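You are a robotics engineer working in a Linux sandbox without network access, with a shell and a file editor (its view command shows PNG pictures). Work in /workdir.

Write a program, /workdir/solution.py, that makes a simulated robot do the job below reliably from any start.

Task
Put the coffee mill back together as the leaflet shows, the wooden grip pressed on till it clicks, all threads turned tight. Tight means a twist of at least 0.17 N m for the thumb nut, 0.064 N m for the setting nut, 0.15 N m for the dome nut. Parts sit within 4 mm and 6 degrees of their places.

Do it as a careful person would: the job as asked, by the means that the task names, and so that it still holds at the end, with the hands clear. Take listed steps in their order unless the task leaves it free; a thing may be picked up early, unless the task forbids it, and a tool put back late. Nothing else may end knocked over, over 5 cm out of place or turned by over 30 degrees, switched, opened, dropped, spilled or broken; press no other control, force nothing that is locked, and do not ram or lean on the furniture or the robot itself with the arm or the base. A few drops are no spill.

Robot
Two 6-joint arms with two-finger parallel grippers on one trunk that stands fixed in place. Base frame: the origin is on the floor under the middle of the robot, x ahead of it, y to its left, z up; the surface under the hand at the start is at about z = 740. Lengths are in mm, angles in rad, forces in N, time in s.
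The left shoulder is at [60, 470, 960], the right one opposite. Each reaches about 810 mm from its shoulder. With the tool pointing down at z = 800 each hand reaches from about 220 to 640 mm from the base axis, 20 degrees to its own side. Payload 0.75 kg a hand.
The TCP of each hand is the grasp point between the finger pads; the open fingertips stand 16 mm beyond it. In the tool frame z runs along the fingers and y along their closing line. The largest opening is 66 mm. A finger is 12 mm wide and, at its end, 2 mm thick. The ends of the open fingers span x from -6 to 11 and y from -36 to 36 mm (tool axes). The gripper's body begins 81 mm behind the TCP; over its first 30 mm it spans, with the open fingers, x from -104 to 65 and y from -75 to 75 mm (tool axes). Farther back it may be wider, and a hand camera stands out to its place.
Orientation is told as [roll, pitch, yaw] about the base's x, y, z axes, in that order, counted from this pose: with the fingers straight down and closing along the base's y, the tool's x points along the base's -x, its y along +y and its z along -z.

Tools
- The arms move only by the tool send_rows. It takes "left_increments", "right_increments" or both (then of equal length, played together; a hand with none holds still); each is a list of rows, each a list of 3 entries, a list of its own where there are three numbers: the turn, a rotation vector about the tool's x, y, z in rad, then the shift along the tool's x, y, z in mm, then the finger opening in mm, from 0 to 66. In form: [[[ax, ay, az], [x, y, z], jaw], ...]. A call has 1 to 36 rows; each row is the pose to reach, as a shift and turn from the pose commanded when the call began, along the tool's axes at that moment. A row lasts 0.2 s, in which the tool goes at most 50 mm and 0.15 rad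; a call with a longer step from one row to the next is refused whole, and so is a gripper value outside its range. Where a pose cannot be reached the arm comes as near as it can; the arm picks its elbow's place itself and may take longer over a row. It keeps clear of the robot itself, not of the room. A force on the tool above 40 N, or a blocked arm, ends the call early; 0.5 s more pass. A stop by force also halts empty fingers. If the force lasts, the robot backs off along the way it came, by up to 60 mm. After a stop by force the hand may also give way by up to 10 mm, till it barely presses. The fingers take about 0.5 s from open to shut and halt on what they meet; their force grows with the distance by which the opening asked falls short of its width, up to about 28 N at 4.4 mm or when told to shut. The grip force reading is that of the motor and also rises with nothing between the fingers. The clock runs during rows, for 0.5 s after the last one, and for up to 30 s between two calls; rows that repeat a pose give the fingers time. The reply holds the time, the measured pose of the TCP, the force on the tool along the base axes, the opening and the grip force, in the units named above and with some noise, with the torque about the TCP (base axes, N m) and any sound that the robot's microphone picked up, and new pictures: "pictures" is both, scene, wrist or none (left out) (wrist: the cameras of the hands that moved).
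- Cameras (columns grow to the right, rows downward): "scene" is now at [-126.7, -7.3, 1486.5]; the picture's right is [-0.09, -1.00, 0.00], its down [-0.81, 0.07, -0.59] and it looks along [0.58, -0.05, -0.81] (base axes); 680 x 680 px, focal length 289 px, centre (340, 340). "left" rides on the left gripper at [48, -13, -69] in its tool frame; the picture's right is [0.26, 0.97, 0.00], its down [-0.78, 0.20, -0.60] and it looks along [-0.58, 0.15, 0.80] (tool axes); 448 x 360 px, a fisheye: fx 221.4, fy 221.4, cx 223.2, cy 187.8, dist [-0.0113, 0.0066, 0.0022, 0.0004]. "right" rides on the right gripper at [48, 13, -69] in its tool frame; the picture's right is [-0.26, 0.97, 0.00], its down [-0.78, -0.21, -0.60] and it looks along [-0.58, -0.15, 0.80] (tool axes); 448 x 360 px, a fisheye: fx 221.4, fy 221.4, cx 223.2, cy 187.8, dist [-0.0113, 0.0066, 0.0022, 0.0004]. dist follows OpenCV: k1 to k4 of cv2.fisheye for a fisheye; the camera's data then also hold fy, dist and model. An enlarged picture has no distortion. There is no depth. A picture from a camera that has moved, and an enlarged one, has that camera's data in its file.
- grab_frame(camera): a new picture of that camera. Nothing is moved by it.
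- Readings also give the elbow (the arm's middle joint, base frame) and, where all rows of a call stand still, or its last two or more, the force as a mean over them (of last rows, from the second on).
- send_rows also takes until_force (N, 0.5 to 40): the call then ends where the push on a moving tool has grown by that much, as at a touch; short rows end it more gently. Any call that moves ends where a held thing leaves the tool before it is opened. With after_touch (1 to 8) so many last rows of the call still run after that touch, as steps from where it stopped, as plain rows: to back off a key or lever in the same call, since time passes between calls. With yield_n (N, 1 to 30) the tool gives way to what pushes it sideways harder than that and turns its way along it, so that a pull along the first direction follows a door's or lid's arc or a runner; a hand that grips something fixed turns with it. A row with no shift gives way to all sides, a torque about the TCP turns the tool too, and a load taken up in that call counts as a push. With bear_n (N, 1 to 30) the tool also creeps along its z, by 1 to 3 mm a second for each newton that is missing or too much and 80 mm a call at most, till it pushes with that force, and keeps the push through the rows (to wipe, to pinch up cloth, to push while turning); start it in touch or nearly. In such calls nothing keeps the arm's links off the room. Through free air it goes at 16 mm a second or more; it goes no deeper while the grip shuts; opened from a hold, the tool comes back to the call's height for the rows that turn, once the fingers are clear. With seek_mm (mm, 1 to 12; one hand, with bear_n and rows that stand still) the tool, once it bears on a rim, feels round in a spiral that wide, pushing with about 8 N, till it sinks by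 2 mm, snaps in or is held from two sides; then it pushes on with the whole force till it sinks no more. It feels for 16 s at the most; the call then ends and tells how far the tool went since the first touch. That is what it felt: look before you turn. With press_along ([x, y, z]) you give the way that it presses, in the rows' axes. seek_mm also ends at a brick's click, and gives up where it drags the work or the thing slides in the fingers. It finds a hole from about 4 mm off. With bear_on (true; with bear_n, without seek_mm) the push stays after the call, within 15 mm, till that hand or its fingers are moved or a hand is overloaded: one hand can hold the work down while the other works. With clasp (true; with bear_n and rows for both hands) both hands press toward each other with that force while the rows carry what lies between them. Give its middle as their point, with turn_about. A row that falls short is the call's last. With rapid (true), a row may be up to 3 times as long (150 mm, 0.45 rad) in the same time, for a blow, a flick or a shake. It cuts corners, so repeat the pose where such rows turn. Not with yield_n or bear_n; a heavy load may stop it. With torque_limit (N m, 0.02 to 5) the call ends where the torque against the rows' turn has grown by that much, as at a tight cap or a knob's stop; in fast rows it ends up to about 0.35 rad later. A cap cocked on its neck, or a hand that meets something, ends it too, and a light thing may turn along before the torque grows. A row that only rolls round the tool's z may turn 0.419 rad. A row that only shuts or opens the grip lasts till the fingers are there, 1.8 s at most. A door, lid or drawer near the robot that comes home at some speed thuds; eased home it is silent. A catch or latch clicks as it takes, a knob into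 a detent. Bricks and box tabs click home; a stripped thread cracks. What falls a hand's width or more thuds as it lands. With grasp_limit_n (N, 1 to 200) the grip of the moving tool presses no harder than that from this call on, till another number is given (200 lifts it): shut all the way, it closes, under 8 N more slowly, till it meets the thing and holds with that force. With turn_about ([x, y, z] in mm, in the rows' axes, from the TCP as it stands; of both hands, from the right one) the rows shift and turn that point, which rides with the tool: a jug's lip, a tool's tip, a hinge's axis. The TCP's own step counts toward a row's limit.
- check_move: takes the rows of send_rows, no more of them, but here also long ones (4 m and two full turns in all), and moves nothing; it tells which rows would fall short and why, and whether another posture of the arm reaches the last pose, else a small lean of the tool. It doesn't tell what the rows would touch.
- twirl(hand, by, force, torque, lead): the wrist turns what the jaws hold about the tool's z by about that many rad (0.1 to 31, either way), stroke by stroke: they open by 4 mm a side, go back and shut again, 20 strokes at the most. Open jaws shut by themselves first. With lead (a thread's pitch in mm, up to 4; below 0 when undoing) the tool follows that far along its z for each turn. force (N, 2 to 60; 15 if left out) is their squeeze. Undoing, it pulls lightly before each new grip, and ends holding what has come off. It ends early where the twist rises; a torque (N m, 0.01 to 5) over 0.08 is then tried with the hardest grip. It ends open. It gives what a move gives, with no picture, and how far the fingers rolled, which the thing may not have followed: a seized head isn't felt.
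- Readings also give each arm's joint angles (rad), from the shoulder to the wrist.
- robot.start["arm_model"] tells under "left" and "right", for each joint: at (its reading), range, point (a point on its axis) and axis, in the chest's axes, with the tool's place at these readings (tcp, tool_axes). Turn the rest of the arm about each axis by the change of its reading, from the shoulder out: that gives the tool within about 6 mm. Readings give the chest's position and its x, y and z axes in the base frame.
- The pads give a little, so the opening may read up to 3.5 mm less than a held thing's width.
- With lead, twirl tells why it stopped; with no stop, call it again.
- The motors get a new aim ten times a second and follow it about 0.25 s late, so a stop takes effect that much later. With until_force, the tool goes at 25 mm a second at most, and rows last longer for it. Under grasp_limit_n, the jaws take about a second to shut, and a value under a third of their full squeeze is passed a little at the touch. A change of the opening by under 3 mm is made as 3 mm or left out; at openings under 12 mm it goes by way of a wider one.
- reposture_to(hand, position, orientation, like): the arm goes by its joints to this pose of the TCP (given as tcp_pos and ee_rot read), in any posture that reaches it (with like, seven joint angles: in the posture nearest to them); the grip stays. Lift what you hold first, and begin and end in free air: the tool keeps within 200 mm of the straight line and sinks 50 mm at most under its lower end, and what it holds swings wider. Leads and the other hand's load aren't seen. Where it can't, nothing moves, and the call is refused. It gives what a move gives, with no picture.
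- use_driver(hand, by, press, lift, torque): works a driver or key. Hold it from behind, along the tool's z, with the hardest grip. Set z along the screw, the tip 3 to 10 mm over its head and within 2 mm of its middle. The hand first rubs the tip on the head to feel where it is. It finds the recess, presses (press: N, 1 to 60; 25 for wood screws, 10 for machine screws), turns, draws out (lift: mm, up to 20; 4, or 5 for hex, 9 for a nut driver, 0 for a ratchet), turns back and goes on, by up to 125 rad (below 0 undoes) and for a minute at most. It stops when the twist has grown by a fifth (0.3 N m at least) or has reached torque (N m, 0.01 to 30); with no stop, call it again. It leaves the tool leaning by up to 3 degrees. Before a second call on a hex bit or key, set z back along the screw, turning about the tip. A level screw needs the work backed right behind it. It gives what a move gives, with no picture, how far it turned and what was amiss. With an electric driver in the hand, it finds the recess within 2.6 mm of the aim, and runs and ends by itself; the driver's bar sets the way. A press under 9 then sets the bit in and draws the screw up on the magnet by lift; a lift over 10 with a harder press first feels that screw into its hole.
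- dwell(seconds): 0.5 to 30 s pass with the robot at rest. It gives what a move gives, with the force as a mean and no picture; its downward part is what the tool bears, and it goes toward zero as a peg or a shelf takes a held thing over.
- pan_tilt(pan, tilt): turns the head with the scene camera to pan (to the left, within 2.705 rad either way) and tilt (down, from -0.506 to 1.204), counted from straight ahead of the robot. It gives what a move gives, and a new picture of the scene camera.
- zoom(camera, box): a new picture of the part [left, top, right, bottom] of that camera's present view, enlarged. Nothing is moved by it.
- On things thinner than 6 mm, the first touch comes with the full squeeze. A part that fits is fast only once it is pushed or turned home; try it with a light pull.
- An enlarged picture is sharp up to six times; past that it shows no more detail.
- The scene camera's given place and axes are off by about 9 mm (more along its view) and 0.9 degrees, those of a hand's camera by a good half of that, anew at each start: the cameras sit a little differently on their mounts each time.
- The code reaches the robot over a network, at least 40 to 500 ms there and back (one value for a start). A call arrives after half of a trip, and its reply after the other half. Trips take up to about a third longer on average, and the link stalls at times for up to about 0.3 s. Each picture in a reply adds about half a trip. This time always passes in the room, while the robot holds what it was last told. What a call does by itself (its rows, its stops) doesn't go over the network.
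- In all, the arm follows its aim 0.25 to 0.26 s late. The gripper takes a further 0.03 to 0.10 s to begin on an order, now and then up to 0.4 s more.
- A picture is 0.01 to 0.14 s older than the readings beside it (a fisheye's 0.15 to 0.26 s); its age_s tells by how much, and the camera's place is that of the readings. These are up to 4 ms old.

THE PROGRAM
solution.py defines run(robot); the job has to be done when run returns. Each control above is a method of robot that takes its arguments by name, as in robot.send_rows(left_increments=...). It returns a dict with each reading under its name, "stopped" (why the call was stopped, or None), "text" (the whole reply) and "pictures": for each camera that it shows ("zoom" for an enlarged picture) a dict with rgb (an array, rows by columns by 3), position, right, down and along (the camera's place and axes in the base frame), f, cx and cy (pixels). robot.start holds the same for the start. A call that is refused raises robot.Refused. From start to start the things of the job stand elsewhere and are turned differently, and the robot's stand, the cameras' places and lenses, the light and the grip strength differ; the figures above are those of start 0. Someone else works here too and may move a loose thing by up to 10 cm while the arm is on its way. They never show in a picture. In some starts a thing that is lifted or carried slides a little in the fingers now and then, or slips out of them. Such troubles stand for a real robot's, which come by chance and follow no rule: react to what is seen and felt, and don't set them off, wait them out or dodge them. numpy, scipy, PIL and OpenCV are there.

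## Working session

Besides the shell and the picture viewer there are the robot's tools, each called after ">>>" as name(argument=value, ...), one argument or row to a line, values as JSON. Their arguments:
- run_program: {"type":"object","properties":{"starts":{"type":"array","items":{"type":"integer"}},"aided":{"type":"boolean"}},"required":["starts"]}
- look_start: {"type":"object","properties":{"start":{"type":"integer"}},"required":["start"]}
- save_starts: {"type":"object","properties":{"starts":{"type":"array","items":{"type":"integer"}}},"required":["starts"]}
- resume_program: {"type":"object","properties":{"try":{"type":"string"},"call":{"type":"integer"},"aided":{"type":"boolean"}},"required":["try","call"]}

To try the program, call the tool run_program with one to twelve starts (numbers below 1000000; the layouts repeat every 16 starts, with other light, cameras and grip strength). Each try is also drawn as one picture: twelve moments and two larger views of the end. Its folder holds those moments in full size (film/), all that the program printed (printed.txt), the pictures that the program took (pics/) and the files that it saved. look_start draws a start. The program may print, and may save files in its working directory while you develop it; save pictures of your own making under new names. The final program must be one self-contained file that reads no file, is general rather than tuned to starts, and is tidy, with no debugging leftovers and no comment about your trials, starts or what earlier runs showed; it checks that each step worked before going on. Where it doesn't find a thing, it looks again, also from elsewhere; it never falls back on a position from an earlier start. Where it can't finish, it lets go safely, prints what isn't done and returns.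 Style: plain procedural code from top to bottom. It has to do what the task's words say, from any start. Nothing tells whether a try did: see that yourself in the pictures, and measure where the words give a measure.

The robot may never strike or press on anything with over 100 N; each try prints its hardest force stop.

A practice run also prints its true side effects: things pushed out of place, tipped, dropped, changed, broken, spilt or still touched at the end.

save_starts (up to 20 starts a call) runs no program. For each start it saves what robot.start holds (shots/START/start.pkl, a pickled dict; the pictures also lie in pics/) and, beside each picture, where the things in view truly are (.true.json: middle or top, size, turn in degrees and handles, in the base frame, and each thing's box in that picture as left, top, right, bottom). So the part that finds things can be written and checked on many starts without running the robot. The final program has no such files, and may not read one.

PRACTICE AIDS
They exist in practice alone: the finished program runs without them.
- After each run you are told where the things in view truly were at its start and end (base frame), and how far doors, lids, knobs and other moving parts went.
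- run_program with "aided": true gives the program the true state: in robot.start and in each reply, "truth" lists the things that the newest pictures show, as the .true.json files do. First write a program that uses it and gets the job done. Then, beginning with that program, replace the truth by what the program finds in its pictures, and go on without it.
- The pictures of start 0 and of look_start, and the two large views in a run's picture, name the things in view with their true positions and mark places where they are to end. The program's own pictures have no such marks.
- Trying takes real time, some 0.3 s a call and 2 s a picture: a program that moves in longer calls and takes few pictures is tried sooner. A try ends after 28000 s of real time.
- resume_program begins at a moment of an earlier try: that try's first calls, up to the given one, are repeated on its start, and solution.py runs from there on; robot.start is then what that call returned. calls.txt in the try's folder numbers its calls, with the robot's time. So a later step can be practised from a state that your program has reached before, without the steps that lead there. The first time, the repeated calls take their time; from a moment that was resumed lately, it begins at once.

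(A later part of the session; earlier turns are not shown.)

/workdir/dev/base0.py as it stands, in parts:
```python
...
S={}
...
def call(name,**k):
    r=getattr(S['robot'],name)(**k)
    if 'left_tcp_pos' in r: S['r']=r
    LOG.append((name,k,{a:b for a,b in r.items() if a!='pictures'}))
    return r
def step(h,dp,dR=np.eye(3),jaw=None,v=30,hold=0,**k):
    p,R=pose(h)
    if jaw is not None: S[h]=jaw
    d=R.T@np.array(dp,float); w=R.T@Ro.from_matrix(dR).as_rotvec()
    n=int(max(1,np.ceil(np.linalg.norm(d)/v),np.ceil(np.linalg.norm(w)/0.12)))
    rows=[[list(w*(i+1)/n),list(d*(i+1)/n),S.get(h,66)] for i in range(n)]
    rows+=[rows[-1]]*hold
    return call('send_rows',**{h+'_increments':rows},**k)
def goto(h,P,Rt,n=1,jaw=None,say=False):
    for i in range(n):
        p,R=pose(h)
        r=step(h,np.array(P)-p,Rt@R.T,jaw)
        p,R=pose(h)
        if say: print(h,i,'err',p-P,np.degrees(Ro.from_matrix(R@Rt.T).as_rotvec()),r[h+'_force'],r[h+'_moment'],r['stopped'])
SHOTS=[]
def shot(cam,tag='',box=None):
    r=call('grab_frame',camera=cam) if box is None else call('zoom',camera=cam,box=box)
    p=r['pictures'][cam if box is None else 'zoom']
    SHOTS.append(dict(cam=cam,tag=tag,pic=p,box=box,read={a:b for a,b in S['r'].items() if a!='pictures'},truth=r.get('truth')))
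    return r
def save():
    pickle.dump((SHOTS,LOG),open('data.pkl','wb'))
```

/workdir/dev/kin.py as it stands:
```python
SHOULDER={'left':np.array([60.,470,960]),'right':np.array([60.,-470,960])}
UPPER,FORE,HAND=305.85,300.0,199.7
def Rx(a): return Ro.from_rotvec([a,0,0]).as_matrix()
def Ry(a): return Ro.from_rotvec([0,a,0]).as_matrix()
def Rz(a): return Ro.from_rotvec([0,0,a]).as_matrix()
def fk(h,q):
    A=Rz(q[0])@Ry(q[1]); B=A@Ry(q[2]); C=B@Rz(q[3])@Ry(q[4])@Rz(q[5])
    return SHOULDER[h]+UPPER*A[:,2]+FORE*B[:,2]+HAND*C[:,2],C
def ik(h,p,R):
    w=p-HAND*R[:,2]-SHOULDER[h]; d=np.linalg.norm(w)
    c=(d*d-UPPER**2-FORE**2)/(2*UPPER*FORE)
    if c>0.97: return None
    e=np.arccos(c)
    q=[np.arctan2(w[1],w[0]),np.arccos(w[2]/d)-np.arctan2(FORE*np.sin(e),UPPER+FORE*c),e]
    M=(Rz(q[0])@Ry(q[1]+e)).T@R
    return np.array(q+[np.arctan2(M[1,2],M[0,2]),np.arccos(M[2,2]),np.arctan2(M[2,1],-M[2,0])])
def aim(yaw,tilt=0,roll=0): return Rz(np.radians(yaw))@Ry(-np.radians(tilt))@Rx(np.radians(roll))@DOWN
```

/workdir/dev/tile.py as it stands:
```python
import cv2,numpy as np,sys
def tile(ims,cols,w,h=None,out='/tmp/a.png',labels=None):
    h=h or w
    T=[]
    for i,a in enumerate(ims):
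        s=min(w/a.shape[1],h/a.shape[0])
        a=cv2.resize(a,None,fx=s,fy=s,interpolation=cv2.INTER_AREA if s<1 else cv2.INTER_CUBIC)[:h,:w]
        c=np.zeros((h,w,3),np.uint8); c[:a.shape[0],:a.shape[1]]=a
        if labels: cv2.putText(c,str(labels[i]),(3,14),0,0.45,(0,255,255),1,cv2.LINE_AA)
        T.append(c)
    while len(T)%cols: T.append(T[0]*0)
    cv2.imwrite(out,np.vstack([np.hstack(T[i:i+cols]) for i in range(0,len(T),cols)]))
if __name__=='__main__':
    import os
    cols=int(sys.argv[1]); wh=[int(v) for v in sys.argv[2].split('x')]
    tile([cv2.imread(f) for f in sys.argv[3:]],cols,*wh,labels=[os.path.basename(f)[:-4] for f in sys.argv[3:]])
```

```bash
cd /workdir
cat > dev/vis0.py <<'E'
import numpy as np, cv2
from scipy.spatial.transform import Rotation as Ro
from scipy.spatial import ConvexHull
def frame(p=(0,0,0),R=np.eye(3)):
    T=np.eye(4); T[:3,:3]=R; T[:3,3]=p; return T
def turn(v): return cv2.Rodrigues(np.array(v,float))[0]
def flat(x,y,z,yaw=0): return frame([x,y,z],turn([0,0,yaw]))
def apply(T,X): return np.asarray(X,float)@T[:3,:3].T+T[:3,3]
inv=np.linalg.inv
def unit(v): return v/(np.linalg.norm(v,axis=-1,keepdims=True)+1e-12)
def lathe(profile,n=32,at=(0,0),phase=0):
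    a=2*np.pi*(np.arange(n)+phase)/n
    V=np.array([[at[0]+r*np.cos(t),at[1]+r*np.sin(t),z] for r,z in profile for t in a])
    F=[]
    for i in range(len(profile)-1):
        for j in range(n):
            p,q=i*n+j,i*n+(j+1)%n
            if profile[i][0]: F.append((p,q,q+n))
            if profile[i+1][0]: F.append((p,q+n,p+n))
    return V,np.array(F)
BOXF=np.array([(0,1,3),(0,3,2),(4,6,7),(4,7,5),(0,4,5),(0,5,1),(2,3,7),(2,7,6),(0,2,6),(0,6,4),(1,5,7),(1,7,3)])
def box(x0,x1,y0,y1,z0,z1):
    return np.array([[x,y,z] for x in sorted((x0,x1)) for y in sorted((y0,y1)) for z in (z0,z1)],float),BOXF
def hull(V):
    V=np.array(V,float); h=ConvexHull(V); F=h.simplices.copy()
    n=np.cross(V[F[:,1]]-V[F[:,0]],V[F[:,2]]-V[F[:,0]])
    bad=(n*h.equations[:,:3]).sum(1)<0; F[bad]=F[bad,::-1]
    return V,F
def hole(r,z,at=(0,0),n=24): return lathe([(r+.05,z+.02),(r,z+.02),(r,z-1)],n,at)
def mesh(*solids):
    V=np.vstack([s[0] for s in solids]); o=np.cumsum([0]+[len(s[0]) for s in solids])
    F=np.vstack([s[1]+k for s,k in zip(solids,o)])
    N=unit(np.cross(V[F[:,1]]-V[F[:,0]],V[F[:,2]]-V[F[:,0]]))
    side={(f[i],f[i-2]):k for k,f in enumerate(F.tolist()) for i in range(3)}
    E=np.array([(a,b,k,side[b,a]) for (a,b),k in side.items() if a<b and (b,a) in side])
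    c=(N[E[:,2]]*N[E[:,3]]).sum(1)
    return dict(V=V,F=F,N=N,E=E[c<0.9999],sharp=c[c<0.9999]<0.6)
def view(pic):
    T=frame(pic['position'],Ro.from_matrix(np.array([pic['right'],pic['down'],pic['along']]).T).as_matrix())
    im=cv2.GaussianBlur(np.log(pic['rgb'].astype(np.float32)+25),(0,0),0.9)
    g=np.dstack([cv2.Sobel(im,cv2.CV_32F,1,0,scale=1/8),cv2.Sobel(im,cv2.CV_32F,0,1,scale=1/8)])
    return dict(T=T,f=pic['f'],c=np.array([pic['cx'],pic['cy']])-0.5,dist=pic.get('dist'),rgb=pic['rgb'],gx=g[...,:3].copy(),gy=g[...,3:].copy())
def pixel(v,P):
    if v['dist'] is None: return v['f']*P[...,:2]/np.maximum(P[...,2:],1e-3)+v['c']
    r=np.hypot(P[...,0],P[...,1])+1e-9; t=np.arctan2(r,P[...,2]); k=v['dist']; t2=t*t
    return v['f']*(t*(1+t2*(k[0]+t2*(k[1]+t2*(k[2]+t2*k[3]))))/r)[...,None]*P[...,:2]+v['c']
def project(v,X): return pixel(v,apply(inv(v['T']),X))
def ray(v,uv):
    d=(np.array(uv,float)-v['c'])/v['f']
    if v['dist'] is None: P=np.concatenate([d,np.ones_like(d[...,:1])],-1)
    else:
        r=np.linalg.norm(d,axis=-1,keepdims=True)+1e-9; t=r; k=v['dist']
        for _ in range(6): t2=t*t; t=r/(1+t2*(k[0]+t2*(k[1]+t2*(k[2]+t2*k[3]))))
        P=np.concatenate([d/r*np.sin(t),np.cos(t)],-1)
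    return unit(P)@v['T'][:3,:3].T
def onplane(v,uv,z):
    d=ray(v,uv); p=v['T'][:3,3]; return p+d*((z-p[2])/d[...,2:])
def edges(v,bodies,spacing=4):
    """-> per body (edge idx, t)"""
    C=inv(v['T']); tri=[]; out=[]; H,W=v['rgb'].shape[:2]
    for b in bodies:
        m=b['mesh']; T=C@b['T']; V=apply(T,m['V'])
        front=((m['N']@T[:3,:3].T)*V[m['F'][:,0]]).sum(1)<0
        E=m['E']; f1,f2=front[E[:,2]],front[E[:,3]]
        k=np.flatnonzero((f1!=f2)|(m['sharp']&f1))
        A,B=V[E[k,0]],V[E[k,1]]
        L=np.linalg.norm(unit(A)-unit(B),axis=1)*v['f']; cum=np.r_[0,np.cumsum(L)]
        s=np.arange(spacing/2,cum[-1],spacing); i=np.searchsorted(cum,s)-1; t=((s-cum[i])/L[i])[:,None]
        P=A[i]+t*(B[i]-A[i]); u=pixel(v,P)
        ok=(u>4).all(1)&(u<[W-5,H-5]).all(1)&(unit(P)[:,2]>0.5)
        out.append([E[k[i[ok]],:2],t[ok],P[ok]])
        tri.append(V[m['F'][front]])
    for tr in tri:
        tr=tr[np.abs(np.linalg.det(tr))>1e-3]
        if not len(tr): continue
        d=unit(tr.reshape(-1,3)); mid=unit(d.mean(0)); cone=(d@mid).min()
        M=inv(tr).astype(np.float32)
        for o in out:
            near=np.flatnonzero(unit(o[2])@mid>=cone)
            if not len(near): continue
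            P=o[2][near]; P=(P-0.7*unit(P)).astype(np.float32)
            a,b,c=(P@M[:,:,i].T for i in range(3))
            keep=np.ones(len(o[2]),bool); keep[near[((a>0)&(b>0)&(c>0)&(a+b+c>1)).any(1)]]=False
            o[:]=[x[keep] for x in o]
    return out
def peaks(v,u,n,reach,K=3):
    s=np.arange(-reach-1,reach+1.01,0.5)
    tg=n[:,::-1]*[1,-1]; g=0; gt=0
    for o in (-1.5,0,1.5):
        P=((u+o*tg)[:,None]+s[:,None]*n[:,None]).astype(np.float32)
        gx,gy=(cv2.remap(v[k],P,None,cv2.INTER_CUBIC) for k in('gx','gy'))
        g=g+gx*n[:,None,:1]+gy*n[:,None,1:]; gt=gt+gx*tg[:,None,:1]+gy*tg[:,None,1:]
    g=np.linalg.norm(g,axis=2)/3; gt=np.linalg.norm(gt,axis=2)[:,1:-1]/3
    a,b,c=g[:,:-2],g[:,1:-1],g[:,2:]
    w=((b>a)&(b>=c))*b*b/(b*b+0.04**2+4*gt*gt)
    d=s[1:-1]+0.25*(a-c)/np.minimum(a-2*b+c,-1e-9)
    k=np.argsort(-w,axis=1)[:,:K]
    w=np.take_along_axis(w,k,1)
    return np.where(w>0,np.take_along_axis(d,k,1),0),np.where(w>0.12,w,0)
def draw(v,bodies,scale=1,col=(0,255,0),spacing=4):
    im=cv2.resize(v['rgb'][:,:,::-1],None,fx=scale,fy=scale,interpolation=cv2.INTER_CUBIC)
    for e,t,P in edges(v,bodies,spacing):
        for u in (pixel(v,P)+.5)*scale-.5: im[int(round(u[1])),int(round(u[0]))]=col
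    return im
def nudge(T,x):
    return frame(T[:3,3]+x[:3],turn(x[3:])@T[:3,:3])
E
cat > /tmp/m.py <<'E'
import sys,pickle; sys.path.insert(0,'/workdir/dev')
from vis0 import *
import json
np.set_printoptions(precision=1,suppress=True)
def load(n):
    p=json.load(open(f'/workdir/runs/002_start9/pics/{n}_zoom.json')); p['rgb']=cv2.imread(f'/workdir/runs/002_start9/pics/{n}_zoom.png')[:,:,::-1]; return view(p)
v=load('007')
# shift camera so that the stud tops match
m=(onplane(v,(160,114),884)+onplane(v,(490,98),884))/2; print(m,onplane(v,(160,114),884)-onplane(v,(490,98),884))
off=np.array([648,-47,884])-m; v['T'][:3,3]+=off
C=inv(flat(648,-47,740,np.radians(-6)))
v['T']=C@v['T']
def onx(uv,x,ax=0):
    d=ray(v,uv); p=v['T'][:3,3]; return p+d*(x-p[ax])/d[ax]
print('stud base',onx((180,263),0),onx((496,247),0),'thread',onx((165,155),0))
z=onx((180,263),0)[2]
for uv in [(156,388),(199,386),(200,369),(484,355),(485,371),(528,368),(169,149),(204,149),(205,164),(509,132)]: print(uv,onplane(v,uv,z))
for uv in [(181,554),(263,551),(452,541),(534,537)]: print('foot',uv,onplane(v,uv,8))
for uv in [(258,473),(447,463),(284,424),(408,418),(346,394),(346,448)]: print('front',uv,onx(uv,-58))
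for uv in [(211,266),(210,331),(210,336)]: print('plate',uv,onx(uv,44,1))
for uv in [(165,589),(555,569)]: print('base',uv,onplane(v,uv,0))
v=load('010'); v['T'][:3,3]+=np.array([411,-118,756])-onplane(v,(309,250),756); v['T']=inv(flat(385,-123,740,np.radians(12)))@v['T']
for uv in [(155,298),(458,202),(113,290),(502,217),(143,298),(168,298),(294,250),(324,250)]: print('bridge',onplane(v,uv,16))
for uv,z in [((251,413),26),((251,413),24),((219,413),24),((237,413),24),((504,315),32),((503,351),15),((287,405),14),((294,432),14),((302,468),10),((331,459),10),((459,417),10),((487,408),10),((205,251),10),((375,199),10),((272,346),10),((285,368),10)]: print('crank',uv,onplane(v,uv,z))
v=load('009'); v['T'][:3,3]+=np.array([441,122,752])-onplane(v,(331,488),752); T=v['T']; v['T']=inv(flat(482,36,740,np.radians(-18)))@T
for z in (32,34):
  for uv in [(493,248),(618,259),(436,416),(578,430),(431,423),(574,439),(500,256),(609,265),(447,417)]: print('tray',onplane(v,uv,z))
print(onplane(v,(494,483),17),onplane(v,(475,483),17),onplane(v,(442,476),0),onplane(v,(573,489),0))
v['T']=inv(flat(643,123,740,np.radians(10)))@T
for uv in [(215,169),(424,119),(211,266),(477,200),(364,133)]: print('board',onplane(v,uv,18))
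E
python3 /tmp/m.py
```

```text
[643.5 -50.6 884. ] [ 9.2 99.   0. ]
stud base [ 0.  50.2 84.3] [  0.  -49.5  85.3] thread [  0.   50.  127.8]
(156, 388) [-56.6  55.9  84.3]
(199, 386) [-56.6  42.9  84.3]
(200, 369) [-49.1  42.8  84.3]
(484, 355) [-48.4 -44.1  84.3]
(485, 371) [-55.5 -44.1  84.3]
(528, 368) [-55.1 -57.3  84.3]
(169, 149) [56.2 55.4 84.3]
(204, 149) [55.5 44.  84.3]
(205, 164) [47.9 43.5 84.3]
(509, 132) [ 57.7 -55.9  84.3]
foot (181, 554) [-53.7  56.7   8. ]
foot (263, 551) [-54.1  30.3   8. ]
foot (452, 541) [-53.6 -30.8   8. ]
foot (534, 537) [-53.5 -57.4   8. ]
front (258, 473) [-58.   28.3  47.4]
front (447, 463) [-58.  -30.8  48. ]
front (284, 424) [-58.   18.4  68.1]
front (408, 418) [-58.  -19.7  68.3]
front (346, 394) [-58.   -1.4  79.6]
front (346, 448) [-58.    0.2  56.6]
plate (211, 266) [30.2 44.  56.1]
plate (210, 331) [ 2.  44.  53.2]
plate (210, 336) [ 0.1 44.  52.8]
base (165, 589) [-61.4  62.5  -0. ]
base (555, 569) [-60.6 -63.7   0. ]
bridge [27.1 49.7 16. ]
bridge [ 26.4 -50.6  16. ]
bridge [34.6 60.5 16. ]
bridge [ 16.1 -60.9  16. ]
bridge [28.4 53.1 16. ]
bridge [25.6 46.  16. ]
bridge [28.2  3.8 16. ]
bridge [24.8 -4.8 16. ]
crank (251, 413) [-28.2  40.3  26. ]
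crank (251, 413) [-27.   39.8  24. ]
crank (219, 413) [-23.5  48.5  24. ]
crank (237, 413) [-25.4  43.6  24. ]
crank (504, 315) [-27.5 -40.3  32. ]
crank (503, 351) [-28.9 -40.5  15. ]
crank (287, 405) [-22.2  26.5  14. ]
crank (294, 432) [-31.7  28.1  14. ]
crank (302, 468) [-41.7  29.6  10. ]
crank (331, 459) [-41.9  20.6  10. ]
crank (459, 417) [-42.5 -20.3  10. ]
crank (487, 408) [-42.7 -29.3  10. ]
crank (205, 251) [42.  27.8 10. ]
crank (375, 199) [ 41.2 -29.   10. ]
crank (272, 346) [ 1.5 21.7 10. ]
crank (285, 368) [-7.3 21.1 10. ]
tray [58.9 29.1 32. ]
tray [ 60.6 -27.7  32. ]
tray [-36.7  28.7  32. ]
tray [-35.3 -32.   32. ]
tray [-40.6  29.7  32. ]
tray [-40.1 -31.4  32. ]
tray [54.7 24.8 32. ]
tray [ 56.5 -24.5  32. ]
tray [-36.5  24.   32. ]
tray [57.2 28.4 34. ]
tray [ 58.9 -28.3  34. ]
tray [-38.1  28.   34. ]
tray [-36.7 -32.5  34. ]
tray [-42.  29.  34.]
tray [-41.5 -32.   34. ]
tray [53.  24.1 34. ]
tray [ 54.8 -25.1  34. ]
tray [-38.   23.3  34. ]
[-56.6   0.5  17. ] [-57.7   8.3  17. ] [-44.6  28.8   0. ] [-43.2 -28.3   0. ]
board [-1.8 51.  18. ]
board [ -2.1 -48.9  18. ]
board [-62.7  62.1  18. ]
board [-63.1 -60.8  18. ]
board [ -1.8 -19.9  18. ]
```

```bash
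cd /workdir; cat dev/base0.py dev/kin.py > solution.py; cat >> solution.py <<'E'
def run(robot):
    S['robot']=robot; S['r']=robot.start
    goto('left',[340,390,1020],aim(0)); goto('right',[340,-390,1020],aim(0))
    r=call('pan_tilt',pan=-0.06,tilt=0.87); f=r['pictures']['scene']['f']
    truth=r['truth']; T={t['name']:t for t in truth}
    SHOTS.append(dict(cam='scene',tag='full',pic=r['pictures']['scene'],truth=truth))
    for cx in [-0.36,0,0.36]: shot('scene','tile',[340+f*(cx-.26),340-f*.26,340+f*(cx+.26),340+f*.26])
    shot('scene','leaf',[340+f*(-.02),340-f*.52,340+f*(.40),340-f*.10])
    rng=np.random.default_rng(int(f*10))
    for h,sg in [('right',-1),('left',1)]:
        goto(h,[400,sg*200,930],aim(0,-15))
        for j in [66,40,14]:
            step(h,[0,0,0],jaw=j); shot(h,'jaw'); shot(h,'jawz',[120,110,330,320])
        step(h,[0,0,0],jaw=66)
        n=0
        while n<12:
            P=np.array([rng.uniform(300,660),sg*rng.uniform(-20,300),rng.uniform(930,960)])
            R=aim(-sg*rng.uniform(-50,70),rng.choice([0,0,0,20,35]),rng.uniform(-10,10))
            if ik(h,P,R) is None: continue
            goto(h,P,R); call('dwell',seconds=0.5); shot(h,'cal'); n+=1
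        goto(h,[340,390*sg,1020],aim(0))
    save()
E
```

```text
(no output)
```

>>> run_program(
  starts=[0,1,2,3,4,6,10,13],
  aided=true,
)

```text
start 0: the program ran to its end; ended at 113 s after 103 calls; force stops 0; side effects: none; picture: runs/007_start0/film.png
truly, at the start (base frame, mm): mill case middle [587.0, -48.0, 812.0], turned -91.0 degrees; grounds tray middle [486.0, 79.0, 757.0], turned -75.0 degrees; top board middle [671.0, 154.0, 754.0], turned -108.0 degrees; burr ring middle [544.0, -182.0, 752.0], turned -63.0 degrees; burr spindle middle [472.0, -231.0, 797.0], turned -118.0 degrees; red hopper middle [645.0, -235.0, 756.0], turned -97.0 degrees; iron bridge middle [391.0, -112.0, 753.0], turned -98.0 degrees; white spacer middle [524.0, 191.0, 746.0], turned -58.0 degrees; mill crank middle [338.0, -104.0, 761.0], turned -98.0 degrees; brass collar middle [510.0, -338.0, 744.0], turned -81.0 degrees; thumb nut middle [385.0, 69.0, 746.0], turned -109.0 degrees; thumb nut middle [412.0, 189.0, 746.0], turned -99.0 degrees; setting nut middle [578.0, 271.0, 745.0], turned -91.0 degrees; dome nut middle [566.0, -308.0, 749.0], turned -69.0 degrees; wooden grip middle [619.0, -355.0, 759.0], turned -96.0 degrees; bridge rest middle [364.0, -108.0, 745.0], turned -98.0 degrees
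truly, at the end (base frame, mm): mill case middle [587.0, -48.0, 812.0], turned -91.0 degrees; grounds tray middle [486.0, 79.0, 757.0], turned -75.0 degrees; top board middle [671.0, 154.0, 754.0], turned -108.0 degrees; burr ring middle [544.0, -182.0, 752.0], turned -63.0 degrees; burr spindle middle [472.0, -231.0, 797.0], turned -118.0 degrees; red hopper middle [645.0, -235.0, 756.0], turned -97.0 degrees; iron bridge middle [391.0, -112.0, 753.0], turned -98.0 degrees; white spacer middle [524.0, 191.0, 746.0], turned -58.0 degrees; mill crank middle [338.0, -104.0, 761.0], turned -98.0 degrees; brass collar middle [510.0, -338.0, 744.0], turned -81.0 degrees; thumb nut middle [385.0, 69.0, 746.0], turned -109.0 degrees; thumb nut middle [412.0, 189.0, 746.0], turned -99.0 degrees; setting nut middle [578.0, 271.0, 745.0], turned -91.0 degrees; dome nut middle [566.0, -308.0, 749.0], turned -69.0 degrees; wooden grip middle [619.0, -355.0, 759.0], turned -96.0 degrees; blue xylophone bar middle [445.0, 440.0, 745.0], turned -92.0 degrees

start 1: the program ran to its end; ended at 117 s after 103 calls; force stops 0; side effects: none; picture: runs/007_start1/film.png
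truly, at the start (base frame, mm): mill case middle [631.0, -57.0, 812.0], turned -97.0 degrees; grounds tray middle [433.0, 22.0, 757.0], turned -96.0 degrees; top board middle [702.0, 142.0, 754.0], turned -65.0 degrees; burr ring middle [531.0, -198.0, 752.0], turned -88.0 degrees; burr spindle middle [490.0, -138.0, 797.0], turned -92.0 degrees; red hopper middle [648.0, -217.0, 756.0], turned -101.0 degrees; iron bridge middle [417.0, -140.0, 753.0], turned -99.0 degrees; white spacer middle [492.0, 95.0, 746.0], turned -60.0 degrees; mill crank middle [364.0, -131.0, 761.0], turned -99.0 degrees; brass collar middle [462.0, -251.0, 744.0], turned -98.0 degrees; thumb nut middle [400.0, 142.0, 746.0], turned -90.0 degrees; thumb nut middle [506.0, 246.0, 746.0], turned -57.0 degrees; setting nut middle [610.0, 271.0, 745.0], turned -105.0 degrees; dome nut middle [552.0, -293.0, 749.0], turned -67.0 degrees; wooden grip middle [643.0, -317.0, 759.0], turned -92.0 degrees; bridge rest middle [391.0, -136.0, 745.0], turned -99.0 degrees
truly, at the end (base frame, mm): mill case middle [631.0, -57.0, 812.0], turned -97.0 degrees; grounds tray middle [433.0, 22.0, 757.0], turned -96.0 degrees; top board middle [702.0, 142.0, 754.0], turned -65.0 degrees; burr ring middle [531.0, -198.0, 752.0], turned -88.0 degrees; burr spindle middle [490.0, -138.0, 797.0], turned -92.0 degrees; red hopper middle [648.0, -217.0, 756.0], turned -101.0 degrees; iron bridge middle [417.0, -140.0, 753.0], turned -99.0 degrees; white spacer middle [492.0, 95.0, 746.0], turned -60.0 degrees; mill crank middle [364.0, -131.0, 761.0], turned -99.0 degrees; brass collar middle [462.0, -251.0, 744.0], turned -98.0 degrees; thumb nut middle [400.0, 142.0, 746.0], turned -90.0 degrees; thumb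 nut middle [506.0, 246.0, 746.0], turned -57.0 degrees; setting nut middle [610.0, 271.0, 745.0], turned -105.0 degrees; dome nut middle [552.0, -293.0, 749.0], turned -67.0 degrees; wooden grip middle [643.0, -317.0, 759.0], turned -92.0 degrees; blue xylophone bar middle [445.0, 440.0, 745.0], turned -92.0 degrees

start 2: the program ran to its end; ended at 127 s after 103 calls; force stops 0; side effects: none; picture: runs/007_start2/film.png
truly, at the start (base frame, mm): mill case middle [613.0, -54.0, 812.0], turned -96.0 degrees; grounds tray middle [397.0, 10.0, 757.0], turned -90.0 degrees; top board middle [652.0, 161.0, 754.0], turned -74.0 degrees; burr ring middle [575.0, -182.0, 752.0], turned -120.0 degrees; burr spindle middle [554.0, -264.0, 797.0], turned -82.0 degrees; red hopper middle [676.0, -207.0, 756.0], turned -84.0 degrees; iron bridge middle [498.0, -115.0, 753.0], turned -96.0 degrees; white spacer middle [551.0, 168.0, 746.0], turned -92.0 degrees; mill crank middle [444.0, -109.0, 761.0], turned -96.0 degrees; brass collar middle [466.0, -366.0, 744.0], turned -89.0 degrees; thumb nut middle [426.0, 77.0, 746.0], turned -59.0 degrees; thumb nut middle [331.0, 108.0, 746.0], turned -122.0 degrees; setting nut middle [552.0, 274.0, 745.0], turned -106.0 degrees; dome nut middle [445.0, -201.0, 749.0], turned -108.0 degrees; wooden grip middle [578.0, -352.0, 759.0], turned -110.0 degrees; bridge rest middle [471.0, -112.0, 745.0], turned -96.0 degrees
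truly, at the end (base frame, mm): mill case middle [613.0, -54.0, 812.0], turned -96.0 degrees; grounds tray middle [397.0, 10.0, 757.0], turned -90.0 degrees; top board middle [652.0, 161.0, 754.0], turned -74.0 degrees; burr ring middle [575.0, -182.0, 752.0], turned -120.0 degrees; burr spindle middle [554.0, -264.0, 797.0], turned -82.0 degrees; red hopper middle [676.0, -207.0, 756.0], turned -84.0 degrees; iron bridge middle [498.0, -115.0, 753.0], turned -96.0 degrees; white spacer middle [551.0, 168.0, 746.0], turned -92.0 degrees; mill crank middle [444.0, -109.0, 761.0], turned -96.0 degrees; brass collar middle [466.0, -366.0, 744.0], turned -89.0 degrees; thumb nut middle [426.0, 77.0, 746.0], turned -59.0 degrees; thumb nut middle [331.0, 108.0, 746.0], turned -122.0 degrees; setting nut middle [552.0, 274.0, 745.0], turned -106.0 degrees; dome nut middle [445.0, -201.0, 749.0], turned -108.0 degrees; wooden grip middle [578.0, -352.0, 759.0], turned -110.0 degrees; blue xylophone bar middle [445.0, 440.0, 745.0], turned -92.0 degrees

start 3: the program ran to its end; ended at 169 s after 103 calls; force stops 0; side effects: none; picture: runs/007_start3/film.png
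truly, at the start (base frame, mm): mill case middle [645.0, -58.0, 812.0], turned -100.0 degrees; grounds tray middle [484.0, 92.0, 757.0], turned -81.0 degrees; top board middle [660.0, 106.0, 754.0], turned -85.0 degrees; burr ring middle [574.0, -189.0, 752.0], turned -89.0 degrees; burr spindle middle [578.0, -248.0, 797.0], turned -74.0 degrees; red hopper middle [672.0, -227.0, 756.0], turned -94.0 degrees; iron bridge middle [492.0, -149.0, 753.0], turned -62.0 degrees; white spacer middle [524.0, 161.0, 746.0], turned -100.0 degrees; mill crank middle [444.0, -173.0, 761.0], turned -62.0 degrees; brass collar middle [414.0, -328.0, 744.0], turned -66.0 degrees; thumb nut middle [588.0, 244.0, 746.0], turned -98.0 degrees; thumb nut middle [429.0, 261.0, 746.0], turned -58.0 degrees; setting nut middle [526.0, 248.0, 745.0], turned -71.0 degrees; dome nut middle [568.0, -348.0, 749.0], turned -77.0 degrees; wooden grip middle [577.0, -299.0, 759.0], turned -69.0 degrees; bridge rest middle [468.0, -161.0, 745.0], turned -62.0 degrees
truly, at the end (base frame, mm): mill case middle [645.0, -58.0, 812.0], turned -100.0 degrees; grounds tray middle [484.0, 92.0, 757.0], turned -81.0 degrees; top board middle [660.0, 106.0, 754.0], turned -85.0 degrees; burr ring middle [574.0, -189.0, 752.0], turned -89.0 degrees; burr spindle middle [578.0, -248.0, 797.0], turned -74.0 degrees; red hopper middle [672.0, -227.0, 756.0], turned -94.0 degrees; iron bridge middle [492.0, -149.0, 753.0], turned -62.0 degrees; white spacer middle [524.0, 161.0, 746.0], turned -100.0 degrees; mill crank middle [444.0, -173.0, 761.0], turned -62.0 degrees; brass collar middle [414.0, -328.0, 744.0], turned -66.0 degrees; thumb nut middle [588.0, 244.0, 746.0], turned -98.0 degrees;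 thumb nut middle [429.0, 261.0, 746.0], turned -58.0 degrees; setting nut middle [526.0, 248.0, 745.0], turned -71.0 degrees; dome nut middle [568.0, -348.0, 749.0], turned -77.0 degrees; wooden grip middle [577.0, -299.0, 759.0], turned -69.0 degrees; blue xylophone bar middle [445.0, 440.0, 745.0], turned -92.0 degrees

start 4: the program ran to its end; ended at 124 s after 103 calls; force stops 0; side effects: none; picture: runs/007_start4/film.png
truly, at the start (base frame, mm): mill case middle [645.0, -56.0, 812.0], turned -79.0 degrees; grounds tray middle [451.0, 58.0, 757.0], turned -60.0 degrees; top board middle [705.0, 136.0, 754.0], turned -94.0 degrees; burr ring middle [482.0, -67.0, 752.0], turned -74.0 degrees; burr spindle middle [568.0, -271.0, 797.0], turned -84.0 degrees; red hopper middle [657.0, -211.0, 756.0], turned -65.0 degrees; iron bridge middle [448.0, -215.0, 753.0], turned -123.0 degrees; white spacer middle [502.0, 156.0, 746.0], turned -85.0 degrees; mill crank middle [402.0, -185.0, 761.0], turned -123.0 degrees; brass collar middle [465.0, -308.0, 744.0], turned -78.0 degrees; thumb nut middle [545.0, 232.0, 746.0], turned -67.0 degrees; thumb nut middle [446.0, 259.0, 746.0], turned -91.0 degrees; setting nut middle [595.0, 153.0, 745.0], turned -96.0 degrees; dome nut middle [627.0, -378.0, 749.0], turned -73.0 degrees; wooden grip middle [695.0, -347.0, 759.0], turned -81.0 degrees; bridge rest middle [425.0, -201.0, 745.0], turned -123.0 degrees
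truly, at the end (base frame, mm): mill case middle [645.0, -56.0, 812.0], turned -79.0 degrees; grounds tray middle [451.0, 58.0, 757.0], turned -60.0 degrees; top board middle [705.0, 136.0, 754.0], turned -94.0 degrees; burr ring middle [482.0, -67.0, 752.0], turned -74.0 degrees; burr spindle middle [568.0, -271.0, 797.0], turned -84.0 degrees; red hopper middle [657.0, -211.0, 756.0], turned -65.0 degrees; iron bridge middle [448.0, -215.0, 753.0], turned -123.0 degrees; white spacer middle [502.0, 156.0, 746.0], turned -85.0 degrees; mill crank middle [402.0, -185.0, 761.0], turned -123.0 degrees; brass collar middle [465.0, -308.0, 744.0], turned -78.0 degrees; thumb nut middle [545.0, 232.0, 746.0], turned -67.0 degrees; thumb nut middle [446.0, 259.0, 746.0], turned -91.0 degrees; setting nut middle [595.0, 153.0, 745.0], turned -96.0 degrees; dome nut middle [627.0, -378.0, 749.0], turned -73.0 degrees; wooden grip middle [695.0, -347.0, 759.0], turned -81.0 degrees; blue xylophone bar middle [445.0, 440.0, 745.0], turned -92.0 degrees

start 6: the program ran to its end; ended at 101 s after 103 calls; force stops 0; side effects: none; picture: runs/007_start6/film.png
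truly, at the start (base frame, mm): mill case middle [658.0, -57.0, 812.0], turned -92.0 degrees; grounds tray middle [462.0, 29.0, 757.0], turned -84.0 degrees; top board middle [692.0, 156.0, 754.0], turned -88.0 degrees; burr ring middle [538.0, -196.0, 752.0], turned -70.0 degrees; burr spindle middle [521.0, -269.0, 797.0], turned -58.0 degrees; red hopper middle [641.0, -196.0, 756.0], turned -77.0 degrees; iron bridge middle [427.0, -162.0, 753.0], turned -56.0 degrees; white spacer middle [459.0, 127.0, 746.0], turned -79.0 degrees; mill crank middle [382.0, -192.0, 761.0], turned -56.0 degrees; brass collar middle [564.0, -404.0, 744.0], turned -124.0 degrees; thumb nut middle [396.0, 98.0, 746.0], turned -122.0 degrees; thumb nut middle [550.0, 247.0, 746.0], turned -84.0 degrees; setting nut middle [591.0, 182.0, 745.0], turned -74.0 degrees; dome nut middle [518.0, -325.0, 749.0], turned -59.0 degrees; wooden grip middle [653.0, -345.0, 759.0], turned -81.0 degrees; bridge rest middle [405.0, -177.0, 745.0], turned -56.0 degrees
truly, at the end (base frame, mm): mill case middle [658.0, -57.0, 812.0], turned -92.0 degrees; grounds tray middle [462.0, 29.0, 757.0], turned -84.0 degrees; top board middle [692.0, 156.0, 754.0], turned -88.0 degrees; burr ring middle [538.0, -196.0, 752.0], turned -70.0 degrees; burr spindle middle [521.0, -269.0, 797.0], turned -58.0 degrees; red hopper middle [641.0, -196.0, 756.0], turned -77.0 degrees; iron bridge middle [427.0, -162.0, 753.0], turned -56.0 degrees; white spacer middle [459.0, 127.0, 746.0], turned -79.0 degrees; mill crank middle [382.0, -192.0, 761.0], turned -56.0 degrees; brass collar middle [564.0, -404.0, 744.0], turned -124.0 degrees; thumb nut middle [396.0, 98.0, 746.0], turned -122.0 degrees; thumb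 nut middle [550.0, 247.0, 746.0], turned -84.0 degrees; setting nut middle [591.0, 182.0, 745.0], turned -74.0 degrees; dome nut middle [518.0, -325.0, 749.0], turned -59.0 degrees; wooden grip middle [653.0, -345.0, 759.0], turned -81.0 degrees; blue xylophone bar middle [445.0, 440.0, 745.0], turned -92.0 degrees

start 10: the program ran to its end; ended at 138 s after 103 calls; force stops 0; side effects: none; picture: runs/007_start10/film.png
truly, at the start (base frame, mm): mill case middle [625.0, -56.0, 812.0], turned -96.0 degrees; grounds tray middle [400.0, -29.0, 757.0], turned -77.0 degrees; top board middle [680.0, 160.0, 754.0], turned -70.0 degrees; burr ring middle [573.0, -211.0, 752.0], turned -76.0 degrees; burr spindle middle [502.0, -219.0, 797.0], turned -106.0 degrees; red hopper middle [669.0, -239.0, 756.0], turned -92.0 degrees; iron bridge middle [422.0, -189.0, 753.0], turned -115.0 degrees; white spacer middle [483.0, 168.0, 746.0], turned -109.0 degrees; mill crank middle [374.0, -165.0, 761.0], turned -115.0 degrees; brass collar middle [482.0, -323.0, 744.0], turned -109.0 degrees; thumb nut middle [477.0, 92.0, 746.0], turned -67.0 degrees; thumb nut middle [466.0, 263.0, 746.0], turned -88.0 degrees; setting nut middle [533.0, 255.0, 745.0], turned -84.0 degrees; dome nut middle [605.0, -363.0, 749.0], turned -63.0 degrees; wooden grip middle [658.0, -339.0, 759.0], turned -89.0 degrees; bridge rest middle [398.0, -177.0, 745.0], turned -115.0 degrees
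truly, at the end (base frame, mm): mill case middle [625.0, -56.0, 812.0], turned -96.0 degrees; grounds tray middle [400.0, -29.0, 757.0], turned -77.0 degrees; top board middle [680.0, 160.0, 754.0], turned -70.0 degrees; burr ring middle [573.0, -211.0, 752.0], turned -76.0 degrees; burr spindle middle [502.0, -219.0, 797.0], turned -106.0 degrees; red hopper middle [669.0, -239.0, 756.0], turned -92.0 degrees; iron bridge middle [422.0, -189.0, 753.0], turned -115.0 degrees; white spacer middle [483.0, 168.0, 746.0], turned -109.0 degrees; mill crank middle [374.0, -165.0, 761.0], turned -115.0 degrees; brass collar middle [482.0, -323.0, 744.0], turned -109.0 degrees; thumb nut middle [477.0, 92.0, 746.0], turned -67.0 degrees; thumb nut middle [466.0, 263.0, 746.0], turned -88.0 degrees; setting nut middle [533.0, 255.0, 745.0], turned -84.0 degrees; dome nut middle [605.0, -363.0, 749.0], turned -63.0 degrees; wooden grip middle [658.0, -339.0, 759.0], turned -89.0 degrees; blue xylophone bar middle [445.0, 440.0, 745.0], turned -92.0 degrees

start 13: the program ran to its end; ended at 113 s after 103 calls; force stops 0; side effects: none; picture: runs/007_start13/film.png
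truly, at the start (base frame, mm): mill case middle [570.0, -51.0, 812.0], turned -103.0 degrees; grounds tray middle [519.0, 76.0, 757.0], turned -87.0 degrees; top board middle [687.0, 134.0, 754.0], turned -65.0 degrees; burr ring middle [566.0, -176.0, 752.0], turned -87.0 degrees; burr spindle middle [529.0, -248.0, 797.0], turned -77.0 degrees; red hopper middle [667.0, -223.0, 756.0], turned -71.0 degrees; iron bridge middle [420.0, -151.0, 753.0], turned -67.0 degrees; white spacer middle [557.0, 154.0, 746.0], turned -106.0 degrees; mill crank middle [370.0, -172.0, 761.0], turned -67.0 degrees; brass collar middle [543.0, -291.0, 744.0], turned -79.0 degrees; thumb nut middle [561.0, 226.0, 746.0], turned -62.0 degrees; thumb nut middle [379.0, 190.0, 746.0], turned -91.0 degrees; setting nut middle [506.0, 236.0, 745.0], turned -110.0 degrees; dome nut middle [587.0, -330.0, 749.0], turned -102.0 degrees; wooden grip middle [633.0, -323.0, 759.0], turned -83.0 degrees; bridge rest middle [395.0, -162.0, 745.0], turned -67.0 degrees
truly, at the end (base frame, mm): mill case middle [570.0, -51.0, 812.0], turned -103.0 degrees; grounds tray middle [519.0, 76.0, 757.0], turned -87.0 degrees; top board middle [687.0, 134.0, 754.0], turned -65.0 degrees; burr ring middle [566.0, -176.0, 752.0], turned -87.0 degrees; burr spindle middle [529.0, -248.0, 797.0], turned -77.0 degrees; red hopper middle [667.0, -223.0, 756.0], turned -71.0 degrees; iron bridge middle [420.0, -151.0, 753.0], turned -67.0 degrees; white spacer middle [557.0, 154.0, 746.0], turned -106.0 degrees; mill crank middle [370.0, -172.0, 761.0], turned -67.0 degrees; brass collar middle [543.0, -291.0, 744.0], turned -79.0 degrees; thumb nut middle [561.0, 226.0, 746.0], turned -62.0 degrees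; thumb nut middle [379.0, 190.0, 746.0], turned -91.0 degrees; setting nut middle [506.0, 236.0, 745.0], turned -110.0 degrees; dome nut middle [587.0, -330.0, 749.0], turned -102.0 degrees; wooden grip middle [633.0, -323.0, 759.0], turned -83.0 degrees; blue xylophone bar middle [445.0, 440.0, 745.0], turned -92.0 degrees
```

```bash
cd /workdir/dev; python3 -c "
import pickle
from tile import *
ims=[]
for s in [0,1,2,3,4,6,10,13]:
    S,L=pickle.load(open(f'../runs/007_start{s}/data.pkl','rb'))
    ims.append([x for x in S if x['tag']=='leaf'][0]['pic']['rgb'][170:640,:,::-1])
tile(ims,3,600,415)
print([(x['pic']['f'],x['pic']['cx'],x['pic']['cy']) for x in S if x['tag'] in('tile','jawz')])
tile([x['pic']['rgb'][:,:,::-1] for x in S if x['tag']=='tile']+[(255*(x['pic']['rgb'][:,:,::-1]/255.)**0.6).astype('uint8') for x in S if x['tag']=='jawz'][:3],3,480,out='/tmp/b.png')
"
```

```text
[(1307.6, 810.9, 340.0), (1308.4, 340.0, 340.0), (1307.6, -130.9, 340.0), (375.0, 219.2, 157.5), (375.0, 219.2, 157.5), (375.0, 219.2, 157.5), (375.0, 219.2, 157.5), (375.0, 219.2, 157.5), (375.0, 219.2, 157.5)]
```

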